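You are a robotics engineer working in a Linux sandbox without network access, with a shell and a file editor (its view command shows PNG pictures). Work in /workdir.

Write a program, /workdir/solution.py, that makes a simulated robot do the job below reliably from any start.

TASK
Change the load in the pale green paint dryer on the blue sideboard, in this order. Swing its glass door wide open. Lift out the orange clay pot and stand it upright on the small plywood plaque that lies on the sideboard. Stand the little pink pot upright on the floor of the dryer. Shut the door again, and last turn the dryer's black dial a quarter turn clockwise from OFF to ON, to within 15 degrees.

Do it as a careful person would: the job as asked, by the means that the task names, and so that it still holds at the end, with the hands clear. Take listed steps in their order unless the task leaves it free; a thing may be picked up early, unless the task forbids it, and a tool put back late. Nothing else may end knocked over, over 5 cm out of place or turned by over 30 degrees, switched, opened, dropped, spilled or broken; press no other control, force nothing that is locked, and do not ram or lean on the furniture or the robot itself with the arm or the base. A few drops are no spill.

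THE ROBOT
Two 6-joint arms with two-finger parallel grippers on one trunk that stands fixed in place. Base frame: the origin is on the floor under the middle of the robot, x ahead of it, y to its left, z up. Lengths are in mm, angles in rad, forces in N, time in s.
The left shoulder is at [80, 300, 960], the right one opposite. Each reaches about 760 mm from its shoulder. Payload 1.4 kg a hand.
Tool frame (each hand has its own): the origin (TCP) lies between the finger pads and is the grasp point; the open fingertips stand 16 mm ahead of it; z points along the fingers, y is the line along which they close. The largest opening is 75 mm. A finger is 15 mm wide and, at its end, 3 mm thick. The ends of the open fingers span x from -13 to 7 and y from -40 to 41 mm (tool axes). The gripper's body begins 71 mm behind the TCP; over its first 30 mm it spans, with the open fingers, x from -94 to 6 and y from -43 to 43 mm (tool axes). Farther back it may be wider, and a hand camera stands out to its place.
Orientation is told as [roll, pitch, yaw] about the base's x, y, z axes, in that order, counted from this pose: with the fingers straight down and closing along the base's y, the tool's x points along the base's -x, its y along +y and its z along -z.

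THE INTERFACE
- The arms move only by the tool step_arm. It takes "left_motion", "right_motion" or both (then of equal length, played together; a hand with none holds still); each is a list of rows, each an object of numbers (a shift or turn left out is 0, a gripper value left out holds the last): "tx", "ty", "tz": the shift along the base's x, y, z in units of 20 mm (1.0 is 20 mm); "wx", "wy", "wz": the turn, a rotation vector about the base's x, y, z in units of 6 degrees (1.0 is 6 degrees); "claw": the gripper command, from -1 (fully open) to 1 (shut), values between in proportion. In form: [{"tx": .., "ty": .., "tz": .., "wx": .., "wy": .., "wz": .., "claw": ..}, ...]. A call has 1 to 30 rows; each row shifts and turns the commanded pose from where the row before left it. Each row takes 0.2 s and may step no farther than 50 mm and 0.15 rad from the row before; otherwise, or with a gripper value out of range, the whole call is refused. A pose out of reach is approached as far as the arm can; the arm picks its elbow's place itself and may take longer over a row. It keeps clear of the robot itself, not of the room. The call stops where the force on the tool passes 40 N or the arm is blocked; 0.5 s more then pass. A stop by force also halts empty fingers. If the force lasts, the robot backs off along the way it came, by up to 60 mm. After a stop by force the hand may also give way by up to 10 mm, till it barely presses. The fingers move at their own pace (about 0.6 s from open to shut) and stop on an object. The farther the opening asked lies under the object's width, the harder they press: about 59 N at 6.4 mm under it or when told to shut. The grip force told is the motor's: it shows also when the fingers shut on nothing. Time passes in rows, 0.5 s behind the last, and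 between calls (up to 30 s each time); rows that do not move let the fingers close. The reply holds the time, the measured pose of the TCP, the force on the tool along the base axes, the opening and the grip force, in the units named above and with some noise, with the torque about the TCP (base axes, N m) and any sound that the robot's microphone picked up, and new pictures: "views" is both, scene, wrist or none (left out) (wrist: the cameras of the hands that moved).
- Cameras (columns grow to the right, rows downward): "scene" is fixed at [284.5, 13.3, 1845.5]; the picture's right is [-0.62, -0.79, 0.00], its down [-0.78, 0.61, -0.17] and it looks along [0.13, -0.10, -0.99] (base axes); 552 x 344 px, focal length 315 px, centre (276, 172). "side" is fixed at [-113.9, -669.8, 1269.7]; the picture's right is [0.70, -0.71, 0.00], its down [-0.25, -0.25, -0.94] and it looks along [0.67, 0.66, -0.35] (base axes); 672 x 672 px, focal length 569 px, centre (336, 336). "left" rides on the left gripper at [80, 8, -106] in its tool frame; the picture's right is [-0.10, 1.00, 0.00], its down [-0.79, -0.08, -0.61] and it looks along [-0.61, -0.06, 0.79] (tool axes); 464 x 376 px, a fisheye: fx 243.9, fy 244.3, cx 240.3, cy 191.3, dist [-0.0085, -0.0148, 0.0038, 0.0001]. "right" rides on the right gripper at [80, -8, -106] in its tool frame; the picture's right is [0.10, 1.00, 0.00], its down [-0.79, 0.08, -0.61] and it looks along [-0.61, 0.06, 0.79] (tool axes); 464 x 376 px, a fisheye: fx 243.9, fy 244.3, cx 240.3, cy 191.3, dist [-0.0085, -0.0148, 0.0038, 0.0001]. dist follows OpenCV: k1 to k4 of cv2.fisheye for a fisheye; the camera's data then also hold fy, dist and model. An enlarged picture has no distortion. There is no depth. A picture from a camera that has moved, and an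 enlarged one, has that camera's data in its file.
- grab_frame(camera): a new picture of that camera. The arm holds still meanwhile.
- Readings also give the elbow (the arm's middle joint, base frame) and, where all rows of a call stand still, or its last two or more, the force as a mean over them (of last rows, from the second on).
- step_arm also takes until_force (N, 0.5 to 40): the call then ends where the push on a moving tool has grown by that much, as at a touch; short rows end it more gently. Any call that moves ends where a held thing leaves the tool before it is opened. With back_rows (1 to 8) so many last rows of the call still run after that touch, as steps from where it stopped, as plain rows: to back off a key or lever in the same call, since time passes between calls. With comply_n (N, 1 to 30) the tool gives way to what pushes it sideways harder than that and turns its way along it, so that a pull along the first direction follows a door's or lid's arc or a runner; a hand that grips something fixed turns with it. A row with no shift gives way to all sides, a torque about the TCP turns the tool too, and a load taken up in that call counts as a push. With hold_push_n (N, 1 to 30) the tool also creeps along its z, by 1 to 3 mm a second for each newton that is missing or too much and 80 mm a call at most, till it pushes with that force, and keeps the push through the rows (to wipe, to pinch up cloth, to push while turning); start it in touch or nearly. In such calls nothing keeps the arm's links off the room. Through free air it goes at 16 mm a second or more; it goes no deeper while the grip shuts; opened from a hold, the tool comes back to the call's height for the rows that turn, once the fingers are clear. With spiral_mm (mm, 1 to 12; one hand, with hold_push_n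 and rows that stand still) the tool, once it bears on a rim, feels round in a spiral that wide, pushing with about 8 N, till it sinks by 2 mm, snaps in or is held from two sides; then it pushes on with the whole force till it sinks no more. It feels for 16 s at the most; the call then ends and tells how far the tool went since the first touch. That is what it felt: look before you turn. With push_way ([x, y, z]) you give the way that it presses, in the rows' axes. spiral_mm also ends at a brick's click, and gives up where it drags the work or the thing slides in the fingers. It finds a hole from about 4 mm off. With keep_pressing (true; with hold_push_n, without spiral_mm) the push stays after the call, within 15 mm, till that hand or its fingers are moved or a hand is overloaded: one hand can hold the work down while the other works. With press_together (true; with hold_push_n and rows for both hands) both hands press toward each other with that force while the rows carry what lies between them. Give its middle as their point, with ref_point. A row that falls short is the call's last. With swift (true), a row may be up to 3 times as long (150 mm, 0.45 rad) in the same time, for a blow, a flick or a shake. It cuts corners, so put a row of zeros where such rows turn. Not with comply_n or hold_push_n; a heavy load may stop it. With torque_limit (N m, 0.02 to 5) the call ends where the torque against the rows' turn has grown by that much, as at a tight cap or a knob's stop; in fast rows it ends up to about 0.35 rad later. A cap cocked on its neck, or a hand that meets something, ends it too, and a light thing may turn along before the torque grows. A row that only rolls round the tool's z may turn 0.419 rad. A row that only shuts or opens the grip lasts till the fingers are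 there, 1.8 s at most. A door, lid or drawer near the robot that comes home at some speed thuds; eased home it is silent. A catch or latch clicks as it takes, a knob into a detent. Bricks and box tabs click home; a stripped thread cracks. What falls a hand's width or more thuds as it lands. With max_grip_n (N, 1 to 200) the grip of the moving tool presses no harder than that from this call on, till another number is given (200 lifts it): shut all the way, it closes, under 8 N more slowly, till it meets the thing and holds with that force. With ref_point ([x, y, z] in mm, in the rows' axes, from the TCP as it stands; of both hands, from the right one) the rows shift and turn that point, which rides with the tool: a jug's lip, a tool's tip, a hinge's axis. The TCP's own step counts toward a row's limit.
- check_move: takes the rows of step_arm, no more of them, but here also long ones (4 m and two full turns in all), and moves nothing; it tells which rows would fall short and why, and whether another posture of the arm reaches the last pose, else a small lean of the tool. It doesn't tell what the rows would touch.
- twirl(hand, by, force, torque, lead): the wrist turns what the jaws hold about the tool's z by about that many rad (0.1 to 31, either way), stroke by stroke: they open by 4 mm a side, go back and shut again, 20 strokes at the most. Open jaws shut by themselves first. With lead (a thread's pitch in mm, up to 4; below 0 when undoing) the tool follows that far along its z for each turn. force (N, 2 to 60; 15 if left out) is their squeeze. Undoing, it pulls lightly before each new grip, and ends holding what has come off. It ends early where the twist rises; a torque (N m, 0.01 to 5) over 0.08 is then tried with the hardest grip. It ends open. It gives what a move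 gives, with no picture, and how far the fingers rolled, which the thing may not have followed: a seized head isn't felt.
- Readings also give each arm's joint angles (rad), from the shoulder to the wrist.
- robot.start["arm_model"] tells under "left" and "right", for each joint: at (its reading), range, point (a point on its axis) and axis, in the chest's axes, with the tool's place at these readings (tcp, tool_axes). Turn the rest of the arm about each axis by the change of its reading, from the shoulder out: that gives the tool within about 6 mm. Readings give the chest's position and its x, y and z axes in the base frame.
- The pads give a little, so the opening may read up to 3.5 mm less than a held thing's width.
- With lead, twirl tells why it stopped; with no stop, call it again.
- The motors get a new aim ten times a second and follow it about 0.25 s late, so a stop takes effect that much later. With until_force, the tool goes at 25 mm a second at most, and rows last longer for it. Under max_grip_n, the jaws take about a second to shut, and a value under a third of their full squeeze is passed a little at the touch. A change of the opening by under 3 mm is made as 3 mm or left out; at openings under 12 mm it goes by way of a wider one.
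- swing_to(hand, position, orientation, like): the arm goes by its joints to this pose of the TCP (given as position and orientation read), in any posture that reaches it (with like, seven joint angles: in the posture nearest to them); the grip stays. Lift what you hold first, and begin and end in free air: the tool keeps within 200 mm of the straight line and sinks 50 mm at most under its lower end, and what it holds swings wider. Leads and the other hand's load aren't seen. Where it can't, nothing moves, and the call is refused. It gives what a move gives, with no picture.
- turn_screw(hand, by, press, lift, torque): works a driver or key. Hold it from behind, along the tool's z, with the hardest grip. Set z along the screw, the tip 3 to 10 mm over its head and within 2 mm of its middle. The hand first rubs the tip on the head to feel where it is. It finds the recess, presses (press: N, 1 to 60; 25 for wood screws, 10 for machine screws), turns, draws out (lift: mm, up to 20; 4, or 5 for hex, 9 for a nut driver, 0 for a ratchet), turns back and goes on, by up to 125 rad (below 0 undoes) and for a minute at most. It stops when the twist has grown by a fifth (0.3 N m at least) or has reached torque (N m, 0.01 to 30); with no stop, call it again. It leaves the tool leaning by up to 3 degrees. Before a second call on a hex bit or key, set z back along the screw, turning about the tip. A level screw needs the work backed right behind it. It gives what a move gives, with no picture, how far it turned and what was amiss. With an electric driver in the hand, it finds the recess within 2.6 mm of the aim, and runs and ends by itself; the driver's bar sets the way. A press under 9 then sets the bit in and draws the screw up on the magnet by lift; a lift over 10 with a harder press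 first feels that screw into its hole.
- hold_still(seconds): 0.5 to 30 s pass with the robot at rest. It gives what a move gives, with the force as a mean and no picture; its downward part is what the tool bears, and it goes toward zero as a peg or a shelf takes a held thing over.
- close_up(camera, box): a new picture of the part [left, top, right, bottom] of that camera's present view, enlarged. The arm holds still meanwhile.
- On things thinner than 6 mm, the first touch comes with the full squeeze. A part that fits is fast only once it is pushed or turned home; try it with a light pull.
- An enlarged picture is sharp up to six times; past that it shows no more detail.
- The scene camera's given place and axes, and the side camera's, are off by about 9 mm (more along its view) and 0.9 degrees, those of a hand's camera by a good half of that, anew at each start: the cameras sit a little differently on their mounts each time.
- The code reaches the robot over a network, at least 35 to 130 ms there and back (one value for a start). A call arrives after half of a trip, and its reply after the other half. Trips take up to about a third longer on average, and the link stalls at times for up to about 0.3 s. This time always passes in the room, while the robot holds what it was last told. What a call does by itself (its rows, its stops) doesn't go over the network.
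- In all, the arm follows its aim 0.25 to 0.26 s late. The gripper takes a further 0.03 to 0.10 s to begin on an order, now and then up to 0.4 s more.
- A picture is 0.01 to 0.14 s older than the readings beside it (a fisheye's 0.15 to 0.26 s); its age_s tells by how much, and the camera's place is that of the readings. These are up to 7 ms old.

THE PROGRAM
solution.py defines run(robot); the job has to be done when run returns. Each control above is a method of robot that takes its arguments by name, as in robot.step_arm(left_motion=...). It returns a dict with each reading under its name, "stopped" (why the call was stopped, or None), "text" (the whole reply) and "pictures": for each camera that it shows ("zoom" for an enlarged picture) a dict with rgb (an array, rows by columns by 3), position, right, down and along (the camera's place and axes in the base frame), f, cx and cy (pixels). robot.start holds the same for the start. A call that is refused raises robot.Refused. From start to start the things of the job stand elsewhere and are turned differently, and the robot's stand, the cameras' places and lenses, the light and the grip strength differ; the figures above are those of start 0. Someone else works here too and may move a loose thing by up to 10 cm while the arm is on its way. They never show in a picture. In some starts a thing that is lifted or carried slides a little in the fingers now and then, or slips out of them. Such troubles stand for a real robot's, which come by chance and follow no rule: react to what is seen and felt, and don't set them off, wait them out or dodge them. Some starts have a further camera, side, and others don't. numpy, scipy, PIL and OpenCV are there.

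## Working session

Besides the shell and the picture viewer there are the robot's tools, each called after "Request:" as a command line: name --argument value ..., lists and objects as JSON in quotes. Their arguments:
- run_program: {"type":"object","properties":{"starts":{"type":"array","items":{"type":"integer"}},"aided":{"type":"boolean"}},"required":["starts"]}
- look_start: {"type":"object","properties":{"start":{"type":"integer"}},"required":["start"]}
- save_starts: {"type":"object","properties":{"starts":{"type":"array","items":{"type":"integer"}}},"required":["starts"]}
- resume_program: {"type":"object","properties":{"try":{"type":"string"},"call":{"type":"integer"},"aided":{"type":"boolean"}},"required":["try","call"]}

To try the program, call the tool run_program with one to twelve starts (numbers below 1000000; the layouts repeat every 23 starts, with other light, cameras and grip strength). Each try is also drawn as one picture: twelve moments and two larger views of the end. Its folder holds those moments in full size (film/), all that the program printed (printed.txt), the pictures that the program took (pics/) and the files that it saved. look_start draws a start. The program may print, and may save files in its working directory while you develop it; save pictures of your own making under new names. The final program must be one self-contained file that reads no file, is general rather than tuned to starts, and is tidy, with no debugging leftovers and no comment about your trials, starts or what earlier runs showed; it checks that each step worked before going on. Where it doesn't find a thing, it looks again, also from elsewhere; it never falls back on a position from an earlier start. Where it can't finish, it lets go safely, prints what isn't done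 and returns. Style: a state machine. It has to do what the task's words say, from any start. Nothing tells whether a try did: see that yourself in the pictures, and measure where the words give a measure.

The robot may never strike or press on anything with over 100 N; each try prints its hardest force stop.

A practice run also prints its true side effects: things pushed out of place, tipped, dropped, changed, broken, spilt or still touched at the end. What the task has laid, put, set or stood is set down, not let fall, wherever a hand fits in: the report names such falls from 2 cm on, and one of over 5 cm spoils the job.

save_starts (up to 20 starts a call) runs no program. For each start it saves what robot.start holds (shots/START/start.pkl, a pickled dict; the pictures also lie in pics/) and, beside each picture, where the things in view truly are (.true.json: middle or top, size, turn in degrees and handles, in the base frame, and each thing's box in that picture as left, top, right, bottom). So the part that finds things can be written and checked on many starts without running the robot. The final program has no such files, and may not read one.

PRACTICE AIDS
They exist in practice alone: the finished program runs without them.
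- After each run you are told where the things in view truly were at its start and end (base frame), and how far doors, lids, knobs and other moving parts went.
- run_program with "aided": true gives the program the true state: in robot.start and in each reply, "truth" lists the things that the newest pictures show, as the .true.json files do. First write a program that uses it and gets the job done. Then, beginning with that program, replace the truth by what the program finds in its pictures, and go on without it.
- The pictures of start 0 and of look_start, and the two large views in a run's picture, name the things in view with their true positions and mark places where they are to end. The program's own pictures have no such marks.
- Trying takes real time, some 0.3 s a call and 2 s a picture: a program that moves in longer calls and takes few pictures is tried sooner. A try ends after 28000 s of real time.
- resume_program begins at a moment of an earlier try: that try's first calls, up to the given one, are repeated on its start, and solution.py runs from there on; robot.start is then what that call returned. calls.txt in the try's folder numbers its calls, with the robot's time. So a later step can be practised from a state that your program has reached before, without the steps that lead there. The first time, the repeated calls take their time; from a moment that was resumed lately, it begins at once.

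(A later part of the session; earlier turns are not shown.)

```bash
cd /workdir; ls; wc -l src/*.py; cat dev/mk.sh; cat src/a_base.py src/b_pic.py
```

```text
dev
pics
runs
shots
solution.py
src
start0
  160 src/a_base.py
  190 src/b_pic.py
  229 src/c_site.py
  166 src/d_things.py
  134 src/e_arm.py
  174 src/f_plan.py
  378 src/g_job.py
   74 src/z_dev.py
 1505 total
#!/bin/bash
cd /workdir; cat src/[a-y]_*.py > solution.py; [ "$1" = final ] || cat src/z_dev.py >> solution.py; python -c "import solution"
"""Change the load in the paint dryer and switch it on.

Lengths are in mm. The site frame stands on the sideboard under the dryer's front face: x leads into the
dryer, y to the left, z up. The joints' readings are some degrees off, so each look fits the dryer's known
edges to a hand camera's picture and corrects a filter over the site's place and the joints' offsets.
"""
import copy
from collections import Counter, namedtuple
from contextlib import suppress
from functools import lru_cache
from itertools import product

import cv2
import numpy as np
from scipy import ndimage
from scipy.spatial.transform import Rotation

X, Y, Z = np.eye(3)

# The dryer, in the site frame; a box is its lowest and its highest corner.
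BODY = np.array([[0, -170, 8.5], [180, 109.5, 204]])
DISPLAY = np.array([[0, -158, 132.6], [0, -102.2, 151.6]])
CAVITY = np.array([[0, -90.3, 20], [172, 100.2, 191]])
DOOR = np.array([[-9.6, -87.6, 21.2], [-3, 108.5, 192.4]])
PANE = np.array([[-9.6, -72.5, 36.5], [-3, 94.9, 176.7]])
BAR = np.array([[-44.7, -84.8, 72], [-35.3, -75.3, 138]])
HANDLE = np.array([[-46, -86, 58], [-10, -74, 152]])
HINGE = np.array([-6, 111, 0])
GRIP = np.array([-40, -80, 98])
DIAL = np.array([0, -130, 80])
DIAL_RADIUS = 17.3
KNOB = np.array([[-24, -148, 62], [0, -112, 98]])
ROUNDING = 1.4
FLOOR = 20
SLAB = 18.3

# Weights on red, green and blue that bring out one side of an edge.
BRIGHT = np.array([.33, .34, .33])
GREEN = np.array([-.7, 1.4, -.7])
BLUE = np.array([-.7, 0, .7])
CREAM = np.array([1, -.3, 0])
UNTINTED = np.array([.1, -1.1, 1])


class Trouble(Exception):
    """A step could not be done."""


# ---------------------------------------------------------------- geometry

def turn(vector):
    return cv2.Rodrigues(np.asarray(vector, float))[0]


def frame(place=(0, 0, 0), axes=np.eye(3)):
    pose = np.eye(4)
    pose[:3, :3], pose[:3, 3] = axes, place
    return pose


def about(point, vector):
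    axes = turn(vector)
    return frame(point - axes @ point, axes)


def inverse(pose):
    return frame(-pose[:3, 3] @ pose[:3, :3], pose[:3, :3].T)


def apply(pose, points):
    return np.asarray(points) @ pose[:3, :3].T + pose[:3, 3]


def gap(start, end):
    """The shift and the rotation vector that lead from one pose to another."""
    return np.r_[end[:3, 3] - start[:3, 3], Rotation.from_matrix(end[:3, :3] @ start[:3, :3].T).as_rotvec()]


def moved(pose, step):
    return frame(pose[:3, 3] + step[:3], turn(step[3:]) @ pose[:3, :3])


def aim(place, yaw, pitch):
    """A tool pose whose fingers close level and point along yaw, pitched down; both in degrees."""
    return frame(place, turn(Z * np.radians(yaw)) @ turn(Y * np.radians(pitch + 90)))


def slopes(function, x, steps):
    """The numerical Jacobian of a function."""
    value = function(x)
    return np.stack([(function(x + step) - value) / step.sum() for step in np.diag(steps)], -1)


def behind(eye, points, box):
    """Which of the points a box hides from the eye."""
    span = (box[:, None] - eye) / (points - eye + 1e-9)
    enters, leaves = span.min(0).max(1), span.max(0).min(1)
    return (enters < np.minimum(leaves, 1)) & (leaves > 0)


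class Chain:
    """One arm's kinematics in the base frame."""
    JOINTS = [0, 1, 3, 4, 5, 6]
    LEAST_ELBOW = .56

    def __init__(self, start, side):
        model = start['arm_model'][side]
        self.rest, self.range, self.points, axes = (np.array(model[key], float)[self.JOINTS]
                                                    for key in ('at', 'range', 'point', 'axis'))
        self.range += [.03, -.03]
        self.range[2, 0] = self.LEAST_ELBOW
        self.axes = axes / np.linalg.norm(axes, axis=1)[:, None]
        self.chest = frame(start['chest position'], square(start['chest axes']))
        self.tool = frame(model['tcp'], square(model['tool_axes']))

    def links(self, joints):
        poses = [self.chest]
        for point, axis, angle in zip(self.points, self.axes, joints - self.rest):
            poses.append(poses[-1] @ about(point, axis * angle))
        return poses

    def forward(self, joints):
        return self.links(joints)[-1] @ self.tool

    def solve(self, pose, joints, offsets):
        """The readings at which joints with these offsets bring the tool nearest to a pose, and the miss in mm."""
        lever, (low, high) = np.array([1, 1, 1, 150, 150, 150]), self.range.T
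        for _ in range(40):
            links = self.links(joints + offsets)
            tool = links[-1] @ self.tool
            error = gap(tool, pose) * lever
            axes = np.array([link[:3, :3] @ axis for link, axis in zip(links, self.axes)])
            points = np.array([apply(link, point) for link, point in zip(links, self.points)])
            jacobian = np.hstack([np.cross(axes, tool[:3, 3] - points), axes]) * lever
            for _ in range(2):
                step = np.linalg.solve(jacobian @ jacobian.T + 20 * np.eye(6), jacobian @ error)
                jacobian[np.where(step < 0, joints <= low, joints >= high)] = 0
            if np.abs(step).max() < 2e-4:
                break
            joints = np.clip(joints + step * min(1, .4 / np.abs(step).max()), low, high)
        return joints, np.linalg.norm(error)


def square(rows):
    """The rotation nearest to three axes given as rows."""
    left, _, right = np.linalg.svd(np.array(rows, float).T)
    return left @ right


class Reading:
    """What one reply tells of one arm."""

    def __init__(self, reply, side):
        axes = Rotation.from_euler('xyz', reply[side + '_orientation']).as_matrix() @ np.diag([-1, 1, -1])
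        self.pose = frame(reply[side + '_position'], axes)
        self.joints = np.array(reply[side + '_joint angles'])[Chain.JOINTS]
        self.width = reply[side + '_grip_width']
        self.force = np.array(reply[side + '_contact_force'])


# ---------------------------------------------------------------- pictures

class Picture:
    """A hand camera's fisheye picture, with the arm's readings beside it."""

    def __init__(self, reply, side):
        shot = reply['pictures'][side]
        self.side, self.reading = side, Reading(reply, side)
        self.rgb = shot['rgb'].astype(np.float32)
        self.focal, self.centre = np.array([shot['f'], shot['fy']]), np.array([shot['cx'], shot['cy']])
        self.lens = np.r_[np.array(shot['dist'])[::-1], 1]
        camera = frame(shot['position'], square([shot['right'], shot['down'], shot['along']]))
        self.mount = inverse(self.reading.pose) @ camera
        hsv = cv2.cvtColor(cv2.GaussianBlur(self.rgb, (0, 0), .8) / 255, cv2.COLOR_RGB2HSV)
        self.hue, self.saturation, self.value = hsv.transpose(2, 0, 1)
        rows, columns = np.indices(self.hue.shape) + .5
        self.free = np.zeros(self.hue.shape, np.uint8)
        self.free[3:-3, 3:-3] = 1
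        self.free[np.hypot(columns - self.centre[0], rows - self.centre[1]) > 238] = 0

    def project(self, points):
        radius = np.hypot(points[..., 0], points[..., 1]) + 1e-9
        angle = np.minimum(np.arctan2(radius, points[..., 2]), 1.6)
        return self.centre + self.focal * points[..., :2] * (angle * np.polyval(self.lens, angle ** 2) / radius)[..., None]

    def rays(self, pixels):
        flat = (pixels - self.centre) / self.focal
        angle = radius = np.linalg.norm(flat, axis=-1, keepdims=True) + 1e-9
        for _ in range(6):
            angle = radius / np.polyval(self.lens, angle ** 2)
        return np.concatenate([np.sin(angle) * flat / radius, np.cos(angle)], -1)

    def hide(self, points, margin):
        """Take a small convex body out of what the picture shows; its points are in the camera's frame."""
        mask = np.zeros_like(self.free)
        cv2.fillConvexPoly(mask, cv2.convexHull(self.project(points).astype(np.int32)), 1)
        self.free[cv2.dilate(mask, np.ones((2 * margin + 1,) * 2, np.uint8)) > 0] = 0

    def without(self, bodies, view, margin):
        """A copy of the picture in which some bodies are hidden."""
        picture = copy.copy(self)
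        picture.free = self.free.copy()
        for points in (apply(view, body) for body in bodies):
            if points[:, 2].min() > 0:
                picture.hide(points, margin)
        return picture

    def hide_gripper(self, mount):
        finger = np.array([[7, 0, 15], [7, 3, 15], [-6, 0, 16], [-42, 0, -20], [-96, 0, -54], [8, 0, -58], [8, 26, -56], [8, 32, -66]])
        for sign in (-1, 1):
            self.hide(apply(inverse(mount), (finger + Y * self.reading.width / 2) * [1, sign, 1]), 4)
        for left in range(-48, 48, 16):
            self.hide(apply(inverse(mount), [[10, y, z] for y in (left, left + 16) for z in (-57, -130)]), 4)

    def tinted(self, hue, spread, palest, deepest):
        """The mask of the pixels of a colour."""
        near = np.abs((self.hue - hue + 180) % 360 - 180) < spread
        return near & (self.saturation > palest) & (self.saturation < deepest) & (self.value > .08)

    def likened(self, pixels, tint, colour):
        """A grey copy that is bright where a colour is strong and near to a shade of these tinted pixels."""
        weights = sample(self.tinted(*tint) * np.float32(self.free), pixels[None])[0] + 1e-3
        shade = weights @ sample(self.rgb, pixels[None])[0] + 1
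        unlike = np.linalg.norm(np.cross(self.rgb, shade / np.linalg.norm(shade)), axis=2)
        picture = copy.copy(self)
        picture.rgb = np.float32(.6 * self.rgb @ colour - unlike)[..., None].repeat(3, 2)
        return picture

    def greenish(self):
        """The mask of the pixels that are greener than the room, whatever the light's colour."""
        smooth = cv2.GaussianBlur(self.rgb, (0, 0), 1.5)
        green = smooth @ GREEN / (smooth @ BRIGHT + 20)
        return (green > np.median(green[self.free > 0]) + .07) & (smooth[..., 0] < 235) & (self.free > 0)

    def fingertips(self):
        """Where the fingertips are in the tool's frame, and where they show against a brighter ground."""
        tips = np.array([[7, sign * (self.reading.width / 2 + 1.6), 13] for sign in (-1, 1)])
        pixels = []
        for guess in self.project(apply(inverse(self.mount), tips)):
            left, top = (guess - [28, 24]).astype(int)
            grey = cv2.resize(self.rgb[top:top + 56, left:left + 56].mean(2), None, fx=4, fy=4, interpolation=cv2.INTER_CUBIC)
            dark, bright = np.percentile(grey[-40:], 5), np.median(grey[:120])
            labels = ndimage.label(grey < (dark + bright) / 2)[0]
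            rows, columns = np.nonzero(labels == np.bincount(labels[-1], minlength=2)[1:].argmax() + 1)
            if bright < 1.5 * dark or not len(rows) or rows.min() == 0 or np.ptp(columns[rows < rows.min() + 24]) > 40:
                return None
            pixels.append([left + (columns[rows < rows.min() + 6].mean() + .5) / 4, top + rows.min() / 4])
        return tips, np.array(pixels)


def blobs(mask, least):
    """The pixels of each patch in a mask that has at least so many, the largest first."""
    labels, count = ndimage.label(mask)
    sizes = np.bincount(labels.ravel())[1:]
    return [np.argwhere(labels == k + 1)[:, ::-1] + .5 for k in np.argsort(-sizes) if sizes[k] >= least]


def sample(image, pixels):
    places = (pixels - .5).astype(np.float32)
    return cv2.remap(image, places[..., 0], places[..., 1], cv2.INTER_LINEAR, borderMode=cv2.BORDER_REPLICATE)


# ---------------------------------------------------------------- fitting edges

def edge(start, end, inward, colour, spacing=7):
    """Samples along an edge, a row each: place, tangent, the way to its more coloured side, that colour."""
    start, end = np.asarray(start, float), np.asarray(end, float)
    length = np.linalg.norm(end - start)
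    count = max(1, int(length / spacing))
    places = start + np.outer((np.arange(count) + 1) / (count + 1), end - start)
    return np.hstack([places, np.tile(np.r_[(end - start) / length, inward, colour], (count, 1))])


Fit = namedtuple('Fit', 'state cover seen found pixels')


class Matcher:
    """Fits the edges of rigid parts to a picture.

    poses(state) gives each part's pose in the camera's frame, edges(state) each part's visible samples.
    A shaded thing's colour begins inset pixels inside its true outline.
    """

    def __init__(self, picture, poses, edges, steps, inset=0):
        self.picture, self.poses, self.edges, self.steps, self.inset = picture, poses, edges, steps, inset

    def linearise(self, state):
        parts = self.edges(state)

        def pixels(x, columns=None):
            return self.picture.project(np.vstack([apply(pose, part[:, :3] + (part[:, columns] if columns else 0))
                                                   for pose, part in zip(self.poses(x), parts)]))
        places = pixels(state)
        tangents = pixels(state, slice(3, 6)) - places
        normals = tangents[:, ::-1] * [-1, 1] / (np.linalg.norm(tangents, axis=1)[:, None] + 1e-9)
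        normals *= np.sign(((pixels(state, slice(6, 9)) - places) * normals).sum(1))[:, None]
        jacobian = np.einsum('nik,ni->nk', slopes(pixels, state, self.steps), normals)
        return places + self.inset * normals, normals, np.vstack(parts)[:, 9:], jacobian

    def contrast(self, places, normals, colours, reach):
        """How steeply each sample's colour rises along its normal, at every half pixel within reach."""
        lines = places[:, None] + np.arange(-reach - 1, reach + 1.1, .5)[:, None] * normals[:, None]
        profile = np.einsum('nkc,nc->nk', sample(self.picture.rgb, lines), colours)
        return (profile[:, 4:] - profile[:, :-4]) / 2 * sample(self.picture.free, lines[:, 2:-2])

    def search(self, state, cover, reach=40):
        """The best match anywhere within the prior, by a random search that narrows down."""
        places, normals, colours, jacobian = self.linearise(state)
        rise = self.contrast(places, normals, colours, reach)
        peaks = np.tanh(rise / 6) * (rise > 1.5) * (rise == ndimage.maximum_filter1d(rise, 7))
        root = np.linalg.cholesky(cover)
        visible = peaks.any(1)
        if visible.sum() < 6:
            return state
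        peaks = peaks[visible]
        shifts, sizes, ways = np.linalg.svd(jacobian[visible] @ root, full_matrices=False)
        count = max(1, (sizes > .2 * np.sqrt(len(peaks))).sum())
        shifts, sizes, ways = shifts[:, :count], sizes[:count], ways[:count]
        random = np.random.default_rng(0)
        tries = random.normal(size=(4000, count)) * 1.3
        for blur in (4, 3, 2.2, 1.6, 1.2, .9):
            field = ndimage.grey_dilation(peaks, structure=-.5 * (np.arange(-12, 13)[None] / (2 * blur)) ** 2).clip(0)
            index = np.rint(2 * (tries * sizes @ shifts.T + reach)).astype(int).clip(0, 4 * reach)
            score = field[np.arange(len(field)), index].sum(1) - .8 * (tries ** 2).sum(1)
            best = tries[np.argsort(-score)[:40]]
            spread = np.minimum(.7, .45 * blur * np.sqrt(len(peaks)) / sizes)
            tries = np.repeat(best, 40, 0) + random.normal(size=(1600, count)) * spread * random.random((1600, 1))
        return state + root @ ways.T @ best[0]

    def fit(self, prior, cover, noise):
        state, weight = self.search(prior, cover), np.linalg.inv(cover)
        for reach in (5, 4, 3, 2, 2):
            places, normals, colours, jacobian = self.linearise(state)
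            rise = self.contrast(places, normals, colours, reach)
            offsets = np.arange(-reach, reach + .1, .5)
            tops = (rise[:, 1:-1] >= rise[:, :-2]) & (rise[:, 1:-1] > rise[:, 2:]) & (rise[:, 1:-1] > 2)
            index = (tops * np.sqrt(rise[:, 1:-1].clip(0)) * np.exp(-(offsets[1:-1] / reach) ** 2)).argmax(1) + 1
            before, top, after = (rise[np.arange(len(rise)), index + k] for k in (-1, 0, 1))
            error = offsets[index] + .25 * (before - after) / np.minimum(before - 2 * top + after, -1e-6)
            seen = sample(self.picture.free, places[:, None])[:, 0] > 0
            usable = tops.any(1) & seen
            step = np.zeros(len(state))
            for scale in (2, 1.4, 1, 1, 1):
                trust = usable / (1 + ((error - jacobian @ step) / (scale * reach / 2.5)) ** 2) ** 2 / noise ** 2
                information = weight + jacobian.T * trust @ jacobian
                step = np.linalg.solve(information, jacobian.T @ (trust * error) + weight @ (prior - state))
            state = state + step
        return Fit(state, np.linalg.inv(information), seen, usable & (np.abs(error - jacobian @ step) < 1.2), places)
```

```bash
cd /workdir; cat src/e_arm.py
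```

```text
# ---------------------------------------------------------------- the arms

def blend(start, end, pace):
    """The poses of a straight way, at most pace mm and a matching turn apart."""
    step = gap(start, end)
    count = int(max(np.linalg.norm(step[:3]) / pace, np.linalg.norm(step[3:]) / min(.1, pace / 200))) + 1
    return [moved(start, step * (k + 1) / count) for k in range(count)]


def through(corners, pace):
    return [pose for start, end in zip(corners, corners[1:]) if np.abs(end - start).max() > 1e-6 for pose in blend(start, end, pace)]


def shifted(pose, shift):
    return frame(shift) @ pose


def backed(pose, distance, rise=0):
    """A tool pose drawn back level by so many mm, and raised."""
    ahead = pose[:3, 2] * [1, 1, 0]
    return shifted(pose, Z * rise - distance * ahead / np.linalg.norm(ahead))


def upright(place, yaw):
    return frame(place, turn(Z * np.radians(yaw)))


def heading(pose):
    return np.degrees(np.arctan2(pose[1, 0], pose[0, 0]))


def apart(one, other):
    """The level distance between two places."""
    return np.linalg.norm(np.subtract(one, other)[..., :2], axis=-1)


class Arm:
    """Moves one tool to true poses in the site frame, leading each joint by the slack of its friction."""
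    SLACK = np.array([.003, .011, .007, .006, .003, .004])

    def __init__(self, robot, side, belief):
        self.robot, self.side, self.belief, self.chain = robot, side, belief, belief.chains[side]
        self.sign = 1 if side == 'left' else -1
        self.reading = Reading(robot.start, side)
        self.command, self.goal = self.reading.pose, self.reading.joints
        self.slack, self.rising = np.array([-self.SLACK, self.SLACK]), np.zeros(6, int)
        self.stopped, self.adrift, self.parked = None, False, False
        self.pot = self.held = self.origin = None

    @property
    def pose(self):
        return self.belief.tool(self.side, self.reading)

    def bearing(self, place):
        """The yaw, in degrees, at which the arm points straight at a place."""
        way = place - apply(inverse(self.belief.site()) @ self.chain.chest, self.chain.points[0])
        return np.degrees(np.arctan2(way[1], way[0]))

    def course(self, poses, leeway):
        """The joints' readings for some poses in turn; None if one is farther out of reach than the leeway."""
        course, site, offsets = [self.reading.joints], self.belief.site(), self.belief.state[Belief.OFFSETS[self.side]]
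        for pose in poses:
            joints, miss = self.chain.solve(site @ pose, course[-1], offsets)
            if miss > leeway:
                return None
            course.append(joints)
        return course

    def reaches(self, poses, leeway=.3):
        return self.course(poses, leeway) is not None

    def call(self, rows, views='none', **options):
        reply = self.robot.step_arm(**{self.side + '_motion': rows}, views=views, **options)
        self.reading = Reading(reply, self.side)
        self.stopped = reply['stopped'] or next((key for key in reply if 'out of reach' in key), None)
        if self.stopped:
            self.reading = Reading(self.robot.hold_still(seconds=1), self.side)
            self.command, self.adrift = self.reading.pose, True
        return reply

    def resume(self):
        """A stop leaves the robot's own aim unsure: take it from where a move through free air has ended."""
        self.call([{}] * 3)
        self.command, self.adrift = moved(self.command, gap(self.chain.forward(self.goal), self.reading.pose)), False

    def drive(self, commands):
        """Send poses as the readings count them."""
        rows, self.parked = [], False
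        for command in through([self.command, *commands], 45):
            step = gap(self.command, command)
            rows.append(dict(zip(('tx', 'ty', 'tz', 'wx', 'wy', 'wz'), np.r_[step[:3] / 20, np.degrees(step[3:]) / 6].tolist())))
            self.command = command
        rows.append({})
        for first in range(0, len(rows), 30):
            self.call(rows[first:first + 30])
            if self.stopped:
                raise Trouble(f'the {self.side} hand was stopped: {self.stopped}')

    def follow(self, poses):
        joints, commands = self.course(poses, 7), []
        if joints is None:
            raise Trouble(f'the {self.side} hand cannot reach {poses[-1][:3, 3].round()}')
        for before, self.goal in zip(joints, joints[1:]):
            self.rising = np.where(np.abs(self.goal - before) > .001, self.goal > before, self.rising)
            commands.append(self.chain.forward(self.goal + self.slack[self.rising, range(6)]))
        self.drive(commands)

    def move(self, pose, pace):
        self.follow(blend(self.pose, pose, pace))

    def learn(self):
        """Correct the slack by how far the joints fell short of a slow move through free air."""
        self.slack[self.rising, range(6)] += .7 * (self.goal - self.reading.joints)
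        self.slack = self.slack.clip(np.outer([-3.5, -1], self.SLACK), np.outer([1, 3.5], self.SLACK))

    def reach(self, pose, pace=10, tolerance=1.8, by=()):
        for k in range(4):
            self.follow(through([self.pose, *(() if k else by), pose], pace))
            self.learn()
            if np.linalg.norm(gap(self.pose, pose)[:3]) < tolerance:
                return

    def open(self, width=75):
        if abs(self.reading.width - width) > 2:
            self.call([{'claw': 1 - width / 37.5}, {}, {}, {}])

    def close(self, force):
        self.call([{'claw': 1}, {}, {}, {}, {}], max_grip_n=force)
        return self.reading.width

    def picture(self):
        return Picture(self.call([{}], views='wrist'), self.side)
```

```bash
cd /workdir; cat src/f_plan.py
```

```text
# ---------------------------------------------------------------- keeping clear

def shell(*sections):
    """Points on the surface of a body through rectangular sections, each given as z, two x and two y."""
    points = []
    for near, far in zip(sections, sections[1:]):
        cuts = np.linspace(near, far, int(abs(near[0] - far[0]) / 15) + 2)
        for k, (z, *sides) in enumerate(cuts):
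            xs, ys = np.meshgrid(*(np.linspace(a, b, int(abs(b - a) / 16) + 2) for a, b in (sides[:2], sides[2:])))
            outer = np.isin(xs, sides[:2]) | np.isin(ys, sides[2:]) | (k == 0)
            points.append(np.c_[xs[outer], ys[outer], np.full(outer.sum(), z)])
    return np.vstack(points)


def drum(middle, axis, radius, length):
    """Points on the side of a cylinder that lies along the tool's x, y or z."""
    ring = [np.roll([0, np.cos(a), np.sin(a)], axis) * radius for a in np.arange(0, 2 * np.pi, np.pi / 8)]
    return np.vstack([middle + np.eye(3)[axis] * along + ring for along in np.linspace(-length / 2, length / 2, length // 12 + 2)])


@lru_cache
def hand(width):
    """Points on a gripper, its wrist and its camera, in the tool's frame."""
    finger = shell((16, -6, 7, 0, 3), (-20, -46, 8, 0, 14), (-54, -91, 8, 0, 24), (-66, -91, 8, 0, 26)) + Y * width / 2
    body = shell((-70, -92, 8, -44, 44), (-85, -92, 8, -44, 44)), shell((-85, -91, -70, -22, 22), (-115, -91, -70, -22, 22))
    wrist = drum([-44, 0, -140], 2, 29, 110), drum([-118.5, 0, -166.5], 0, 28.5, 63), drum([-44, 0, -240], 1, 32, 70)
    camera = drum([86, 0, -113], 1, 16.5, 36), np.linspace([0, 0, -122], [75, 0, -112], 6)
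    return np.vstack([finger, finger * [1, -1, 1], *body, *wrist, *camera])


def strain(clearances, ease):
    """The cost of passing obstacles at these distances; it fades over some times the ease."""
    return 2000 * np.exp(-clearances / ease).sum(-1)


Grasp = namedtuple('Grasp', 'cost pose held approach opening')


class Room:
    """Chooses grasps and ways that keep a hand and its load clear of what stands about."""
    # Ways from a grasp outward: how far back and how far up.
    LEVEL = (0, 0), (22, 4), (45, 12), (62, 30), (78, 55)
    STEEP = (0, 0), (12, 16), (30, 34), (48, 48), (68, 62)
    DEEP = (0, 0), (25, 0), (55, 1), (115, 5), (145, 30)
    # Kinds of grasp: extra cost, way in, pitches, and the rise and roll of the grip.
    GRASPS = [(0, LEVEL, (27, 30, 33, 37, 42, 49), .25, 0), (80, LEVEL, (24, 27, 30, 33, 37, 42, 49), .4, 0),
              (80, STEEP, (32, 37, 42, 49, 57, 67), .25, 0), (130, STEEP, (32, 37, 42, 49, 57), .42, 9),
              (130, STEEP, (32, 37, 42, 49, 57), .42, -9), (190, STEEP, (32, 37, 42, 49, 57), .42, 16),
              (190, STEEP, (32, 37, 42, 49, 57), .42, -16)]
    # Pitches and heights over the dryer's floor at which the hand fits between its ceiling and the sideboard.
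    FLAT = (15, 51.6), (17, 47.8), (20, 43), (24, 36)
    TIGHT, TOO_TIGHT, BRUSHING = 400, 1300, 3600

    def __init__(self, belief, pots, plaque):
        self.belief, self.pots, self.plaque = belief, pots, plaque

    def obstacles(self, ignored):
        """Each one's frame, its box and the radius by which that is widened sideways."""
        front, back, end = self.belief.state[[Belief.FRONT, Belief.BACK, Belief.END]]
        found = [(self.belief.sideboard(), np.array([[front, -1000, -400], [back, end, 0]]), 0), (np.eye(4), KNOB, 0)]
        for axis, side in ((0, 1), (1, 0), (1, 1), (2, 0), (2, 1)):
            wall = BODY.copy()
            wall[1 - side, axis] = CAVITY[side, axis]
            found.append((np.eye(4), wall, 0))
        found += [(swung(self.belief.door), box, 0) for box in (DOOR, HANDLE)]
        for thing in (*self.pots, self.plaque):
            if thing.place is not None and thing is not ignored:
                foot = thing.place * [1, 1, thing is not self.plaque]
                found.append((frame(foot), np.outer([0, thing.height], Z), thing.radius))
        return found

    def clearances(self, poses, points, ignored=None):
        """How far points that ride on each of the poses stay from each obstacle."""
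        poses, points, columns = np.array(poses), np.c_[points, np.ones(len(points))].T.astype(np.float32), []
        for pose, box, radius in self.obstacles(ignored):
            local = (frame(-box.mean(0)) @ inverse(pose) @ poses)[:, :3].astype(np.float32) @ points
            x, y, z = np.square((np.abs(local) - np.float32(np.ptp(box, axis=0)[:, None] / 2)).clip(0)).transpose(1, 0, 2)
            level = np.square((np.sqrt(x + y) - radius).clip(0)) if radius else x + y
            columns.append(np.sqrt((level + z).min(1)))
        return np.stack(columns, 1)

    def ground(self, thing):
        """The places at which a thing may stand."""
        front, back, end = self.belief.state[[Belief.FRONT, Belief.BACK, Belief.END]]
        xs, ys = np.meshgrid(np.arange(front, min(back, 220), 5), np.arange(-720, end, 5))
        places = apply(self.belief.sideboard(), np.c_[xs.ravel(), ys.ravel(), np.zeros(xs.size)])
        inside, covered = (((places > box[0]) & (places < box[1]))[:, :2].all(1) for box in (CAVITY, BODY))
        places[inside, 2] = FLOOR
        places = places[inside | ~covered]
        if thing is self.plaque:
            places = places[places[:, 2] == 0] + Z * thing.height
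        elif self.plaque.place is not None:
            places[apart(places, self.plaque.place) < 35, 2] = self.plaque.height
        return places

    def grasp(self, arm, pot, held, places, approach, limit, opening=None):
        """The best upright pose of a pot, on one of the places, that an open hand reaches and leaves freely."""
        opening, spare = opening or pot.opening, 0 if approach is self.DEEP else 4
        options = [(rank, turned, upright(place, arm.bearing(place) + turned))
                   for rank, place in enumerate(places) for turned in range(-55, 56, 5)]
        steps = [(0, spare), *approach, *np.add(approach[2:-1], approach[3:]) / 2]
        ways = [[backed(pose @ inverse(held), *step) for step in steps] for _, _, pose in options]
        gaps = self.clearances(np.concatenate(ways), hand(opening), pot).reshape(len(ways), len(ways[0]), -1).min(1)
        costs = strain(gaps, 2.5) + [6 * rank + (turned / 9) ** 2 for rank, turned, _ in options]
        for k in np.argsort(costs):
            if costs[k] < limit and gaps[k].min() > 1 and arm.reaches([shifted(ways[k][0], spare * (2 * X + Z)), *ways[k]]):
                return Grasp(costs[k], options[k][2], held, approach, opening)
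        return None

    def fetch(self, arm, pot):
        """The best flat grasp of a pot deep in the dryer or by its wall, short of its middle if need be; or None."""
        options = []
        for (pitch, height), short in product(self.FLAT, (0, 8, 14, 19, 23, 27, 30)):
            beyond = max(0, short - 15) / pot.radius
            opening, extra = 2 * pot.radius * np.sqrt(1 - beyond ** 2) + 6, 8 * short + 12000 * beyond ** 2
            limit = min([self.BRUSHING] + [option.cost - extra for option in options])
            if height < pot.height + 5 and (beyond == 0 or height > pot.band):
                grasp = self.grasp(arm, pot, inverse(aim([-short, 0, height], 0, pitch)), [pot.place], self.DEEP, limit, opening)
                options += [grasp._replace(cost=grasp.cost + extra)] if grasp else []
        return min(options, key=lambda option: option.cost, default=None)

    def transfer(self, arm, pot, places, limit):
        """The best grasp of a pot that lets the arm set it on one of the places, or None."""
        options = []
        for extra, approach, pitches, *grip in self.GRASPS:
            if any(option.cost < 2.2 * extra for option in options):
                break
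            for pitch in pitches:
                take = self.grasp(arm, pot, pot.grip(pitch, *grip), [pot.place], approach, limit)
                put = take and self.grasp(arm, pot, take.held, places, self.LEVEL, self.TIGHT)
                if put:
                    options.append(take._replace(cost=take.cost + put.cost + extra + ((pitch - 38) / 4) ** 2))
        return min(options, key=lambda option: option.cost, default=None)

    def carriage(self, arm, goal):
        """The tool's poses on the lowest clear way that takes the held pot to just over an upright pose."""
        start, tool = arm.pose @ arm.held, inverse(arm.held)
        points = np.vstack([apply(tool, hand(round(arm.reading.width))), arm.pot.hull()])
        heights = np.array([12, 18, 24, 26, 29, 33, 42, 54, 68, 82])
        (x0, y0), (x1, y1), options = start[:2, 3], goal[:2, 3], []
        for lane in [None] + [-78, -66, -45, -15, 20] * int(abs(y1 - y0) > 40):
            corners = np.array([[x0, y0], [x1, y1]] if lane is None else [[x0, y0], [lane, y0], [lane, y1], [x1, y1]])
            track = np.vstack([np.linspace(a, b, int(apart(a, b) / 12) + 1, endpoint=False) for a, b in zip(corners, corners[1:])] + [[x1, y1]])
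            strides = np.r_[0, apart(track[1:], track[:-1])]
            progress = np.r_[0, np.cumsum(np.abs(np.diff(track, axis=0)) @ [.2, 1] + 1e-6)]
            yaws = np.interp(progress, progress[[0, -1]], [heading(start), heading(goal)])
            poses = np.array([[upright([*place, height], yaw) for height in heights] for place, yaw in zip(track, yaws)])
            costs = strain(self.clearances(np.concatenate(poses), points, arm.pot), 2).reshape(len(track), -1) + heights
            chosen = range(len(track)), ndimage.maximum_filter1d(costs.argmin(1), 3)
            if costs[chosen][2:].max(initial=0) < self.TOO_TIGHT:
                options.append((costs[chosen] @ strides, [pose @ tool for pose in poses[chosen]]))
        for _, way in sorted(options, key=lambda option: option[0]):
            if arm.reaches(way, 5):
                return way
        raise Trouble(f'there is no clear way for the {arm.pot.name}')

    def passage(self, arm, goal):
        """The poses of the best way of an empty hand to a pose: straight, or back, up, over and down."""
        start, points, options = arm.pose, hand(round(arm.reading.width)), []
        for out, into, height in product((0, 55, 130), (0, 55), (0, 120, 200, 290)):
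            ends = [backed(start, out), backed(goal, into)]
            tops = [shifted(pose, Z * max(0, height - pose[2, 3])) for pose in ends]
            corners = [start, ends[0], *tops, ends[1], goal]
            way = [start] + through(corners, 18)
            gaps = self.clearances(way, points)
            if (gaps >= np.minimum(3, gaps[0] - 1)).all():
                options.append((len(way) + strain(gaps, 4).sum(), corners))
        for _, corners in sorted(options, key=lambda option: option[0]):
            way = through(corners, 22)
            if arm.reaches(way, 3):
                return way
        raise Trouble(f'there is no clear way for the {arm.side} hand')
```

```bash
cd /workdir; cat src/g_job.py
```

```text
# ---------------------------------------------------------------- the job

def on_handle(angle):
    """The tool's pose when it holds the handle of a door that is open by so many degrees."""
    return aim(apply(swung(angle), GRIP), -15 - .28 * angle, 18)


class Job:
    """The state machine: each state looks, does or checks one step, and returns the state that follows."""
    STEPS = ['open the door', 'stand the orange pot on the plaque', 'stand the pink pot in the dryer', 'shut the door', 'turn the dial']
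    WIDE = 106
    INSIDE = [[x, y, FLOOR] for x in (54, 46, 39) for y in (5, -12, 22)]
    SILL = [40, 5, FLOOR]
    STAGE = [[x, y, 0] for x in (-54, -64) for y in (-20, -50, 10)]
    SURVEY = [([330, 220, 1000], 18, 16), ([300, 260, 1040], 10, 8), ([330, 170, 1040], 28, 20), ([290, 300, 1000], 0, 20)]
    LOOKOUTS = [('right', [-130, -310, 190], 0, 50), ('right', [-150, -450, 150], -10, 50), ('left', [-120, 10, 110], -12, 33),
                ('right', [-160, -220, 130], 5, 50), ('right', [-200, -90, 150], 15, 50), ('left', [-210, 30, 270], -15, 60),
                ('right', [-190, -560, 170], -25, 50), ('right', [-50, -330, 150], 10, 40)]

    def __init__(self, robot):
        self.robot, self.belief = robot, Belief(robot.start)
        self.arms = {side: Arm(robot, side, self.belief) for side in ('left', 'right')}
        self.left, self.right = self.arms.values()
        self.clay, self.pink, self.plaque = clay_pot(), pink_pot(), Plaque()
        self.room = Room(self.belief, [self.clay, self.pink], self.plaque)
        self.active, self.oriented, self.done = None, False, 0
        self.faults = Trouble, robot.Refused, ValueError

    def run(self):
        state, troubles = self.survey, Counter()
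        for _ in range(50):
            try:
                state = state()
            except self.faults as trouble:
                print('Trouble:', trouble)
                state = self.recover
                troubles[str(trouble)] += 1
            if state is None or troubles.total() > 12 or 4 in troubles.values():
                break
        self.withdraw()
        print('Not done: ' + ', '.join(self.STEPS[self.done:]) if self.STEPS[self.done:] else 'The job is done.')

    def next_step(self):
        return [self.open_door, self.unload, self.load, self.shut_door, self.switch_on, None][self.done]

    def advance(self):
        self.done += 1
        return self.next_step()

    # ------------------------------------------------------------ states

    def survey(self):
        """Each hand finds its own fingertips and the dryer."""
        for arm in self.arms.values() if self.active else ():
            self.park(arm)
        for arm in self.arms.values():
            calibrated = False
            for k, (place, yaw, pitch) in enumerate(self.SURVEY):
                arm.drive(blend(arm.command, aim(np.multiply(place, [1, arm.sign, 1]), -yaw * arm.sign, pitch), 30))
                picture = arm.picture()
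                calibrated = calibrated or self.belief.calibrate(picture)
                if self.belief.rediscover(picture, range(0, 111, 5)) if self.active else (calibrated or k > 1) and self.belief.acquire(picture):
                    break
            else:
                raise Trouble(f'the {arm.side} hand does not see the dryer')
        self.oriented = True
        return self.next_step()

    def open_door(self):
        if self.belief.door > 95:
            return self.advance()
        self.seek(self.pink, self.plaque)
        self.swing(self.WIDE)
        return self.open_door

    def unload(self):
        self.seek(self.clay, self.plaque)
        if apart(self.clay.place, self.plaque.place) < 12:
            return self.advance()
        self.shift(self.clay, lambda: [self.plaque.place])
        return self.unload

    def load(self):
        self.seek(self.pink)
        if (np.abs(self.pink.place - [80, 5, FLOOR]) < [52, 65, 5]).all():
            return self.advance()
        self.shift(self.pink, lambda: self.INSIDE)
        return self.load

    def shut_door(self):
        if self.belief.door < 2.5:
            return self.advance()
        self.swing(-2)
        return self.shut_door

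    def switch_on(self):
        arm = self.right
        front = aim(DIAL - 85 * X, 0, 20)
        self.travel(arm, front, 30)
        angle = self.belief.dial(self.look(arm, must_match=True))
        if angle is None:
            arm.reach(backed(front, -25, 12))
            angle = self.belief.dial(self.look(arm, must_match=True))
        if angle is None:
            raise Trouble("the dial's mark does not show")
        if angle > 81:
            return self.advance()
        self.twist(arm, angle)
        return self.switch_on

    def recover(self):
        """Free the working hand, and take up the first step that is not done."""
        arm = self.active
        if arm and arm.pot:
            with suppress(*self.faults):
                self.bring(arm, lambda: [*self.STAGE, arm.origin])
            self.release(arm)
        elif arm:
            arm.open(75 if 0 < self.done < 3 else 45)
        return self.next_step() if self.oriented else self.survey

    # ------------------------------------------------------------ looking

    def bodies(self, ignored=None):
        poses = {pot: frame(pot.place) for pot in self.room.pots if pot.known}
        poses.update({arm.pot: arm.pose @ arm.held for arm in self.arms.values() if arm.pot})
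        return [apply(pose, pot.hull()) for pot, pose in poses.items() if pot is not ignored]

    def look(self, arm, must_match=False):
        picture, bodies = arm.picture(), self.bodies()
        if self.belief.observe(picture, bodies):
            return picture
        if self.belief.rediscover(picture, [self.belief.door], bodies):
            for thing in self.clay, self.pink, self.plaque:
                thing.known = False
        elif must_match:
            self.oriented = False
            raise Trouble('the dryer does not show where it was expected')
        return picture

    def sight(self, thing, picture):
        """Find a thing in a picture, near its place if that is known and in view; tells whether it shows."""
        view = inverse(self.belief.camera(picture))
        picture, places = picture.without(self.bodies(thing), view, 3), self.room.ground(thing)
        if thing.place is not None:
            in_view = sample(picture.free, picture.project(apply(view, thing.place + thing.probes()[0]))[None]).mean() > .5
            places = places[apart(places, thing.place) < (130 * in_view if thing.known else 220)]
        return thing.find(picture, view, places)

    def lookouts(self, thing):
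        """The arms and poses from which to look for a thing, the most promising first."""
        spot = thing.place if thing.place is not None else np.array([0, 0 if thing is self.clay else -320, 0])
        found = [(self.arms[side], aim(*pose)) for side, *pose in sorted(self.LOOKOUTS, key=lambda lookout: abs(lookout[1][1] - spot[1]))]
        if thing.place is not None and spot[2] < FLOOR - 3:
            found.insert(0, (self.active, backed(aim(spot, self.active.bearing(spot), 48), 100, 120)))
        return [(arm, pose) for arm, pose in found if arm.reaches([pose]) and self.room.clearances([pose], hand(75)).min() > 15]

    def seek(self, *things):
        """Look from one place after another for those of the things whose place is not known."""
        for thing in things:
            for arm, pose in [] if thing.known else self.lookouts(thing):
                self.travel(arm, pose)
                picture = self.look(arm)
                for other in things:
                    if not other.known:
                        self.sight(other, picture)
                if thing.known:
                    break
            if not thing.known:
                raise Trouble(f'the {thing.name} is not to be found')

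    def lose(self, thing, why):
        thing.known = False
        raise Trouble(f'the {thing.name} {why}')

    # ------------------------------------------------------------ moving

    def park(self, arm):
        if not arm.parked:
            arm.follow(self.room.passage(arm, inverse(self.belief.site()) @ aim([320, 300 * arm.sign, 1080], 0, 35)))
            if arm.adrift:
                arm.resume()
            arm.parked = True

    def travel(self, arm, pose, width=75):
        """Bring an empty hand to a pose, with the other one out of the way."""
        self.park(self.right if arm is self.left else self.left)
        self.active = arm
        if np.linalg.norm(gap(arm.pose, pose)[:3]) > 8:
            arm.follow(self.room.passage(arm, pose))
            if arm.adrift:
                arm.resume()
                arm.move(pose, 15)
        arm.open(width)

    def swing(self, goal):
        """Take the door by its handle and swing it to an angle."""
        arm = self.left
        self.travel(arm, backed(on_handle(self.belief.door), 90, 25), 45)
        self.look(arm, must_match=True)
        arm.reach(backed(on_handle(self.belief.door), 40), tolerance=5)
        self.look(arm, must_match=True)
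        start = self.belief.door
        arm.reach(on_handle(start), tolerance=2.5)
        self.oriented = False
        try:
            if not 6 < arm.close(20) < 15:
                raise Trouble("the fingers missed the door's handle")
            angles = np.r_[-2:10:1, 10:self.WIDE + 1:3]
            angles = angles[angles > start] if goal > start else angles[angles < start][::-1]
            arm.follow([on_handle(angle) for angle in [*angles, goal]])
            self.oriented = arm.reading.width > 6
        finally:
            self.belief.expect_door(min(range(111), key=lambda angle: apart(apply(swung(angle), GRIP), arm.pose[:3, 3])), 3)
            self.belief.allow_slide(2)
            arm.open(45)
            arm.move(backed(arm.pose, 55), 10)
        if not self.oriented:
            raise Trouble("the door's handle slipped out of the fingers")
        self.look(arm, must_match=True)

    def twist(self, arm, angle):
        """Take the dial by its ridge and turn it from this angle to its stop."""
        def turned(grasp, degrees):
            return about(DIAL, X * np.radians(degrees)) @ grasp
        angle = angle if angle > 10 else 0
        for yaw, pitch in product((0, -5, -10, -15), (12, 18)):
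            grasp = aim(DIAL + [-30, 0, 1], yaw, pitch)
            way = [turned(grasp, degrees) for degrees in np.linspace(angle, 93, 24)]
            out = [shifted(way[-1], -20 * X), shifted(turned(grasp, 45), -40 * X), aim(DIAL - 85 * X, 0, 20)]
            if arm.reaches([*way, turned(grasp, 98), shifted(out[0], -15 * X)]):
                break
        arm.reach(shifted(way[0], -24 * X), tolerance=3)
        self.look(arm, must_match=True)
        arm.reach(way[0], 6, 1.5)
        if not 6 < arm.close(20) < 16:
            raise Trouble('the fingers missed the dial')
        arm.follow(way)
        arm.open(30)
        arm.follow(through([arm.pose, *out], 12))

    def shift(self, pot, goals):
        """Carry a pot to one of the goals, or else bring it to where a better grasp can be taken."""
        plan = self.choose(pot, goals, Room.TIGHT)
        if not plan and pot.place[2] > FLOOR - 5 and apart(pot.place, self.SILL) > 15:
            return self.draw(pot)
        arm, grasp, targets = plan or self.choose(pot, goals, Room.TOO_TIGHT) or self.lose(pot, 'cannot be reached')
        if self.take(arm, pot, grasp):
            arm.pot, arm.origin, arm.held = pot, pot.place, inverse(arm.pose) @ frame(pot.place, grasp.pose[:3, :3])
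            arm.reach(shifted(arm.pose, 6 * Z), 4, 4)
            self.bring(arm, targets)
            self.release(arm)

    def choose(self, pot, goals, limit):
        """The arm and the grasp that serve best, and their targets: the goals, or the stage in front of the dryer."""
        plans = []
        for targets, extra in [(goals, 0)] + [(lambda: self.STAGE, 120)] * int(apart(pot.place, self.STAGE).min() > 12):
            for arm in sorted(self.arms.values(), key=lambda arm: abs(arm.bearing(pot.place))):
                grasp = None if any(cost < extra + 150 for cost, *_ in plans) else self.room.transfer(arm, pot, targets(), limit)
                if grasp:
                    plans.append((grasp.cost + extra, arm, grasp, targets))
        return min(plans, key=lambda plan: plan[0])[1:] if plans else None

    def draw(self, pot):
        """Slide a pot from the back or the side of the dryer's floor to its front."""
        plans = [(self.room.fetch(arm, pot), arm) for arm in self.arms.values()]
        grasp, arm = min(plans, key=lambda plan: plan[0].cost if plan[0] else np.inf)
        if not grasp:
            self.lose(pot, 'cannot be reached')
        if self.take(arm, pot, grasp):
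            start, goal = arm.pose, upright(self.SILL, heading(grasp.pose)) @ inverse(grasp.held)
            try:
                arm.follow(through([start, backed(start, 15), goal], 5))
                pot.lay(np.r_[(arm.pose @ grasp.held)[:2, 3], FLOOR])
            finally:
                arm.open(min(pot.opening, grasp.opening + 6))
            self.leave(arm, pot, grasp.approach)

    def take(self, arm, pot, grasp):
        """Close in on a pot, looking at each stage, and grip it; gives up where it stands elsewhere by now."""
        def stage(k):
            return backed(frame(pot.place, grasp.pose[:3, :3]) @ inverse(grasp.held), *grasp.approach[k])
        stages, leeway = ((4, 2, 1, 0), 5) if grasp.approach is Room.DEEP else ((4, 2, 0), 12)
        self.travel(arm, stage(4), grasp.opening)
        for last, k in zip(stages, stages[1:]):
            if not self.sight(pot, self.look(arm)):
                self.lose(pot, 'is not where it stood')
            if apart(pot.place, grasp.pose[:3, 3]) > leeway:
                return False
            arm.reach(stage(k), tolerance=2 + k, by=map(stage, range(last - 1, k, -1)))
        if not grasp.opening - 21 < arm.close(15) < 2 * pot.radius + 1.5:
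            arm.open(grasp.opening)
            arm.follow(through([arm.pose, *map(stage, range(1, 5))], 10))
            self.lose(pot, 'was missed by the fingers')
        return True

    def inspect(self, arm):
        """See that a pot is still in the hand, and how it lies there."""
        pot, picture = arm.pot, self.look(arm)
        pot.lay((arm.pose @ arm.held)[:3, 3])
        if arm.reading.width < pot.radius:
            raise Trouble(f'the {pot.name} slipped out of the fingers')
        held = pot.in_hand(picture, self.belief.mount(picture), arm.held)
        if held is not None:
            arm.held = moved(arm.held, gap(arm.held, held) * [1, 1, 1, 0, 1, 0])
        return picture

    def bring(self, arm, goals):
        """Carry the held pot in short stretches, looking after each, to just over one of the goals."""
        pot, sure = arm.pot, False
        for _ in range(14):
            picture = self.inspect(arm)
            for other in self.room.pots:
                if other is not pot and other.known and apart(other.place, pot.place) < 200:
                    self.sight(other, picture)
            if apart(goals()[0], self.plaque.place) < 1 and apart(pot.place, self.plaque.place) < 200:
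                seen = self.sight(self.plaque, picture)
                if not seen and not sure and apart(pot.place, self.plaque.place) < 75:
                    seen = self.peek(arm)
                sure = apart(pot.place, self.plaque.place) < 75 and (seen or sure)
            put = self.room.grasp(arm, pot, arm.held, goals(), Room.LEVEL, Room.TOO_TIGHT)
            if put is None:
                raise Trouble(f'the {pot.name} cannot be set down as it is held')
            if np.abs(gap(arm.pose @ arm.held, put.pose)[:3] / [4, 4, 24]).max() < 1:
                return
            way = self.room.carriage(arm, put.pose)
            count = len(way) if len(way) < 9 else min(14, len(way) - 5)
            arm.follow(through([arm.pose, *way[:count]], 13))
            arm.learn()
        raise Trouble(f'the {pot.name} does not get to its place')

    def peek(self, arm):
        """Raise the hand with its load until its camera sees the plaque."""
        for _ in range(3):
            arm.move(shifted(arm.pose, 20 * Z), 10)
            if self.sight(self.plaque, self.inspect(arm)):
                return True
        self.lose(self.plaque, 'is not where it lay')

    def let_go(self, arm):
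        """Lower the held pot onto what is under it, and open the hand."""
        pot, foot = arm.pot, arm.pose @ arm.held
        places = self.room.ground(pot)
        ground = places[apart(places, foot[:3, 3]).argmin(), 2]
        with suppress(*self.faults):
            for _ in range(3 * (arm.reading.width > pot.radius)):
                arm.move(upright([*foot[:2, 3], ground - 2], heading(foot)) @ inverse(arm.held), 4)
                arm.learn()
                if (arm.pose @ arm.held)[2, 3] < ground + 1.5:
                    break
        pot.lay(np.r_[(arm.pose @ arm.held)[:2, 3], ground])
        arm.pot = None
        arm.open(pot.opening)

    def release(self, arm):
        pot = arm.pot
        self.let_go(arm)
        self.leave(arm, pot, Room.LEVEL)

    def leave(self, arm, pot, way):
        """Draw the open hand back from a pot, and see that it stands."""
        arm.follow(through([backed(arm.pose, *step) for step in way], 10))
        picture = self.look(arm)
        if not self.sight(pot, picture):
            self.lose(pot, 'does not stand where it left the hand')
        if apart(pot.place, self.plaque.place) < 100:
            self.plaque.known = self.sight(self.plaque, picture)

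    def withdraw(self):
        for arm in self.arms.values() if self.active else ():
            with suppress(*self.faults):
                if arm.pot:
                    self.let_go(arm)
                self.park(arm)


def run(robot):
    Job(robot).run()
```

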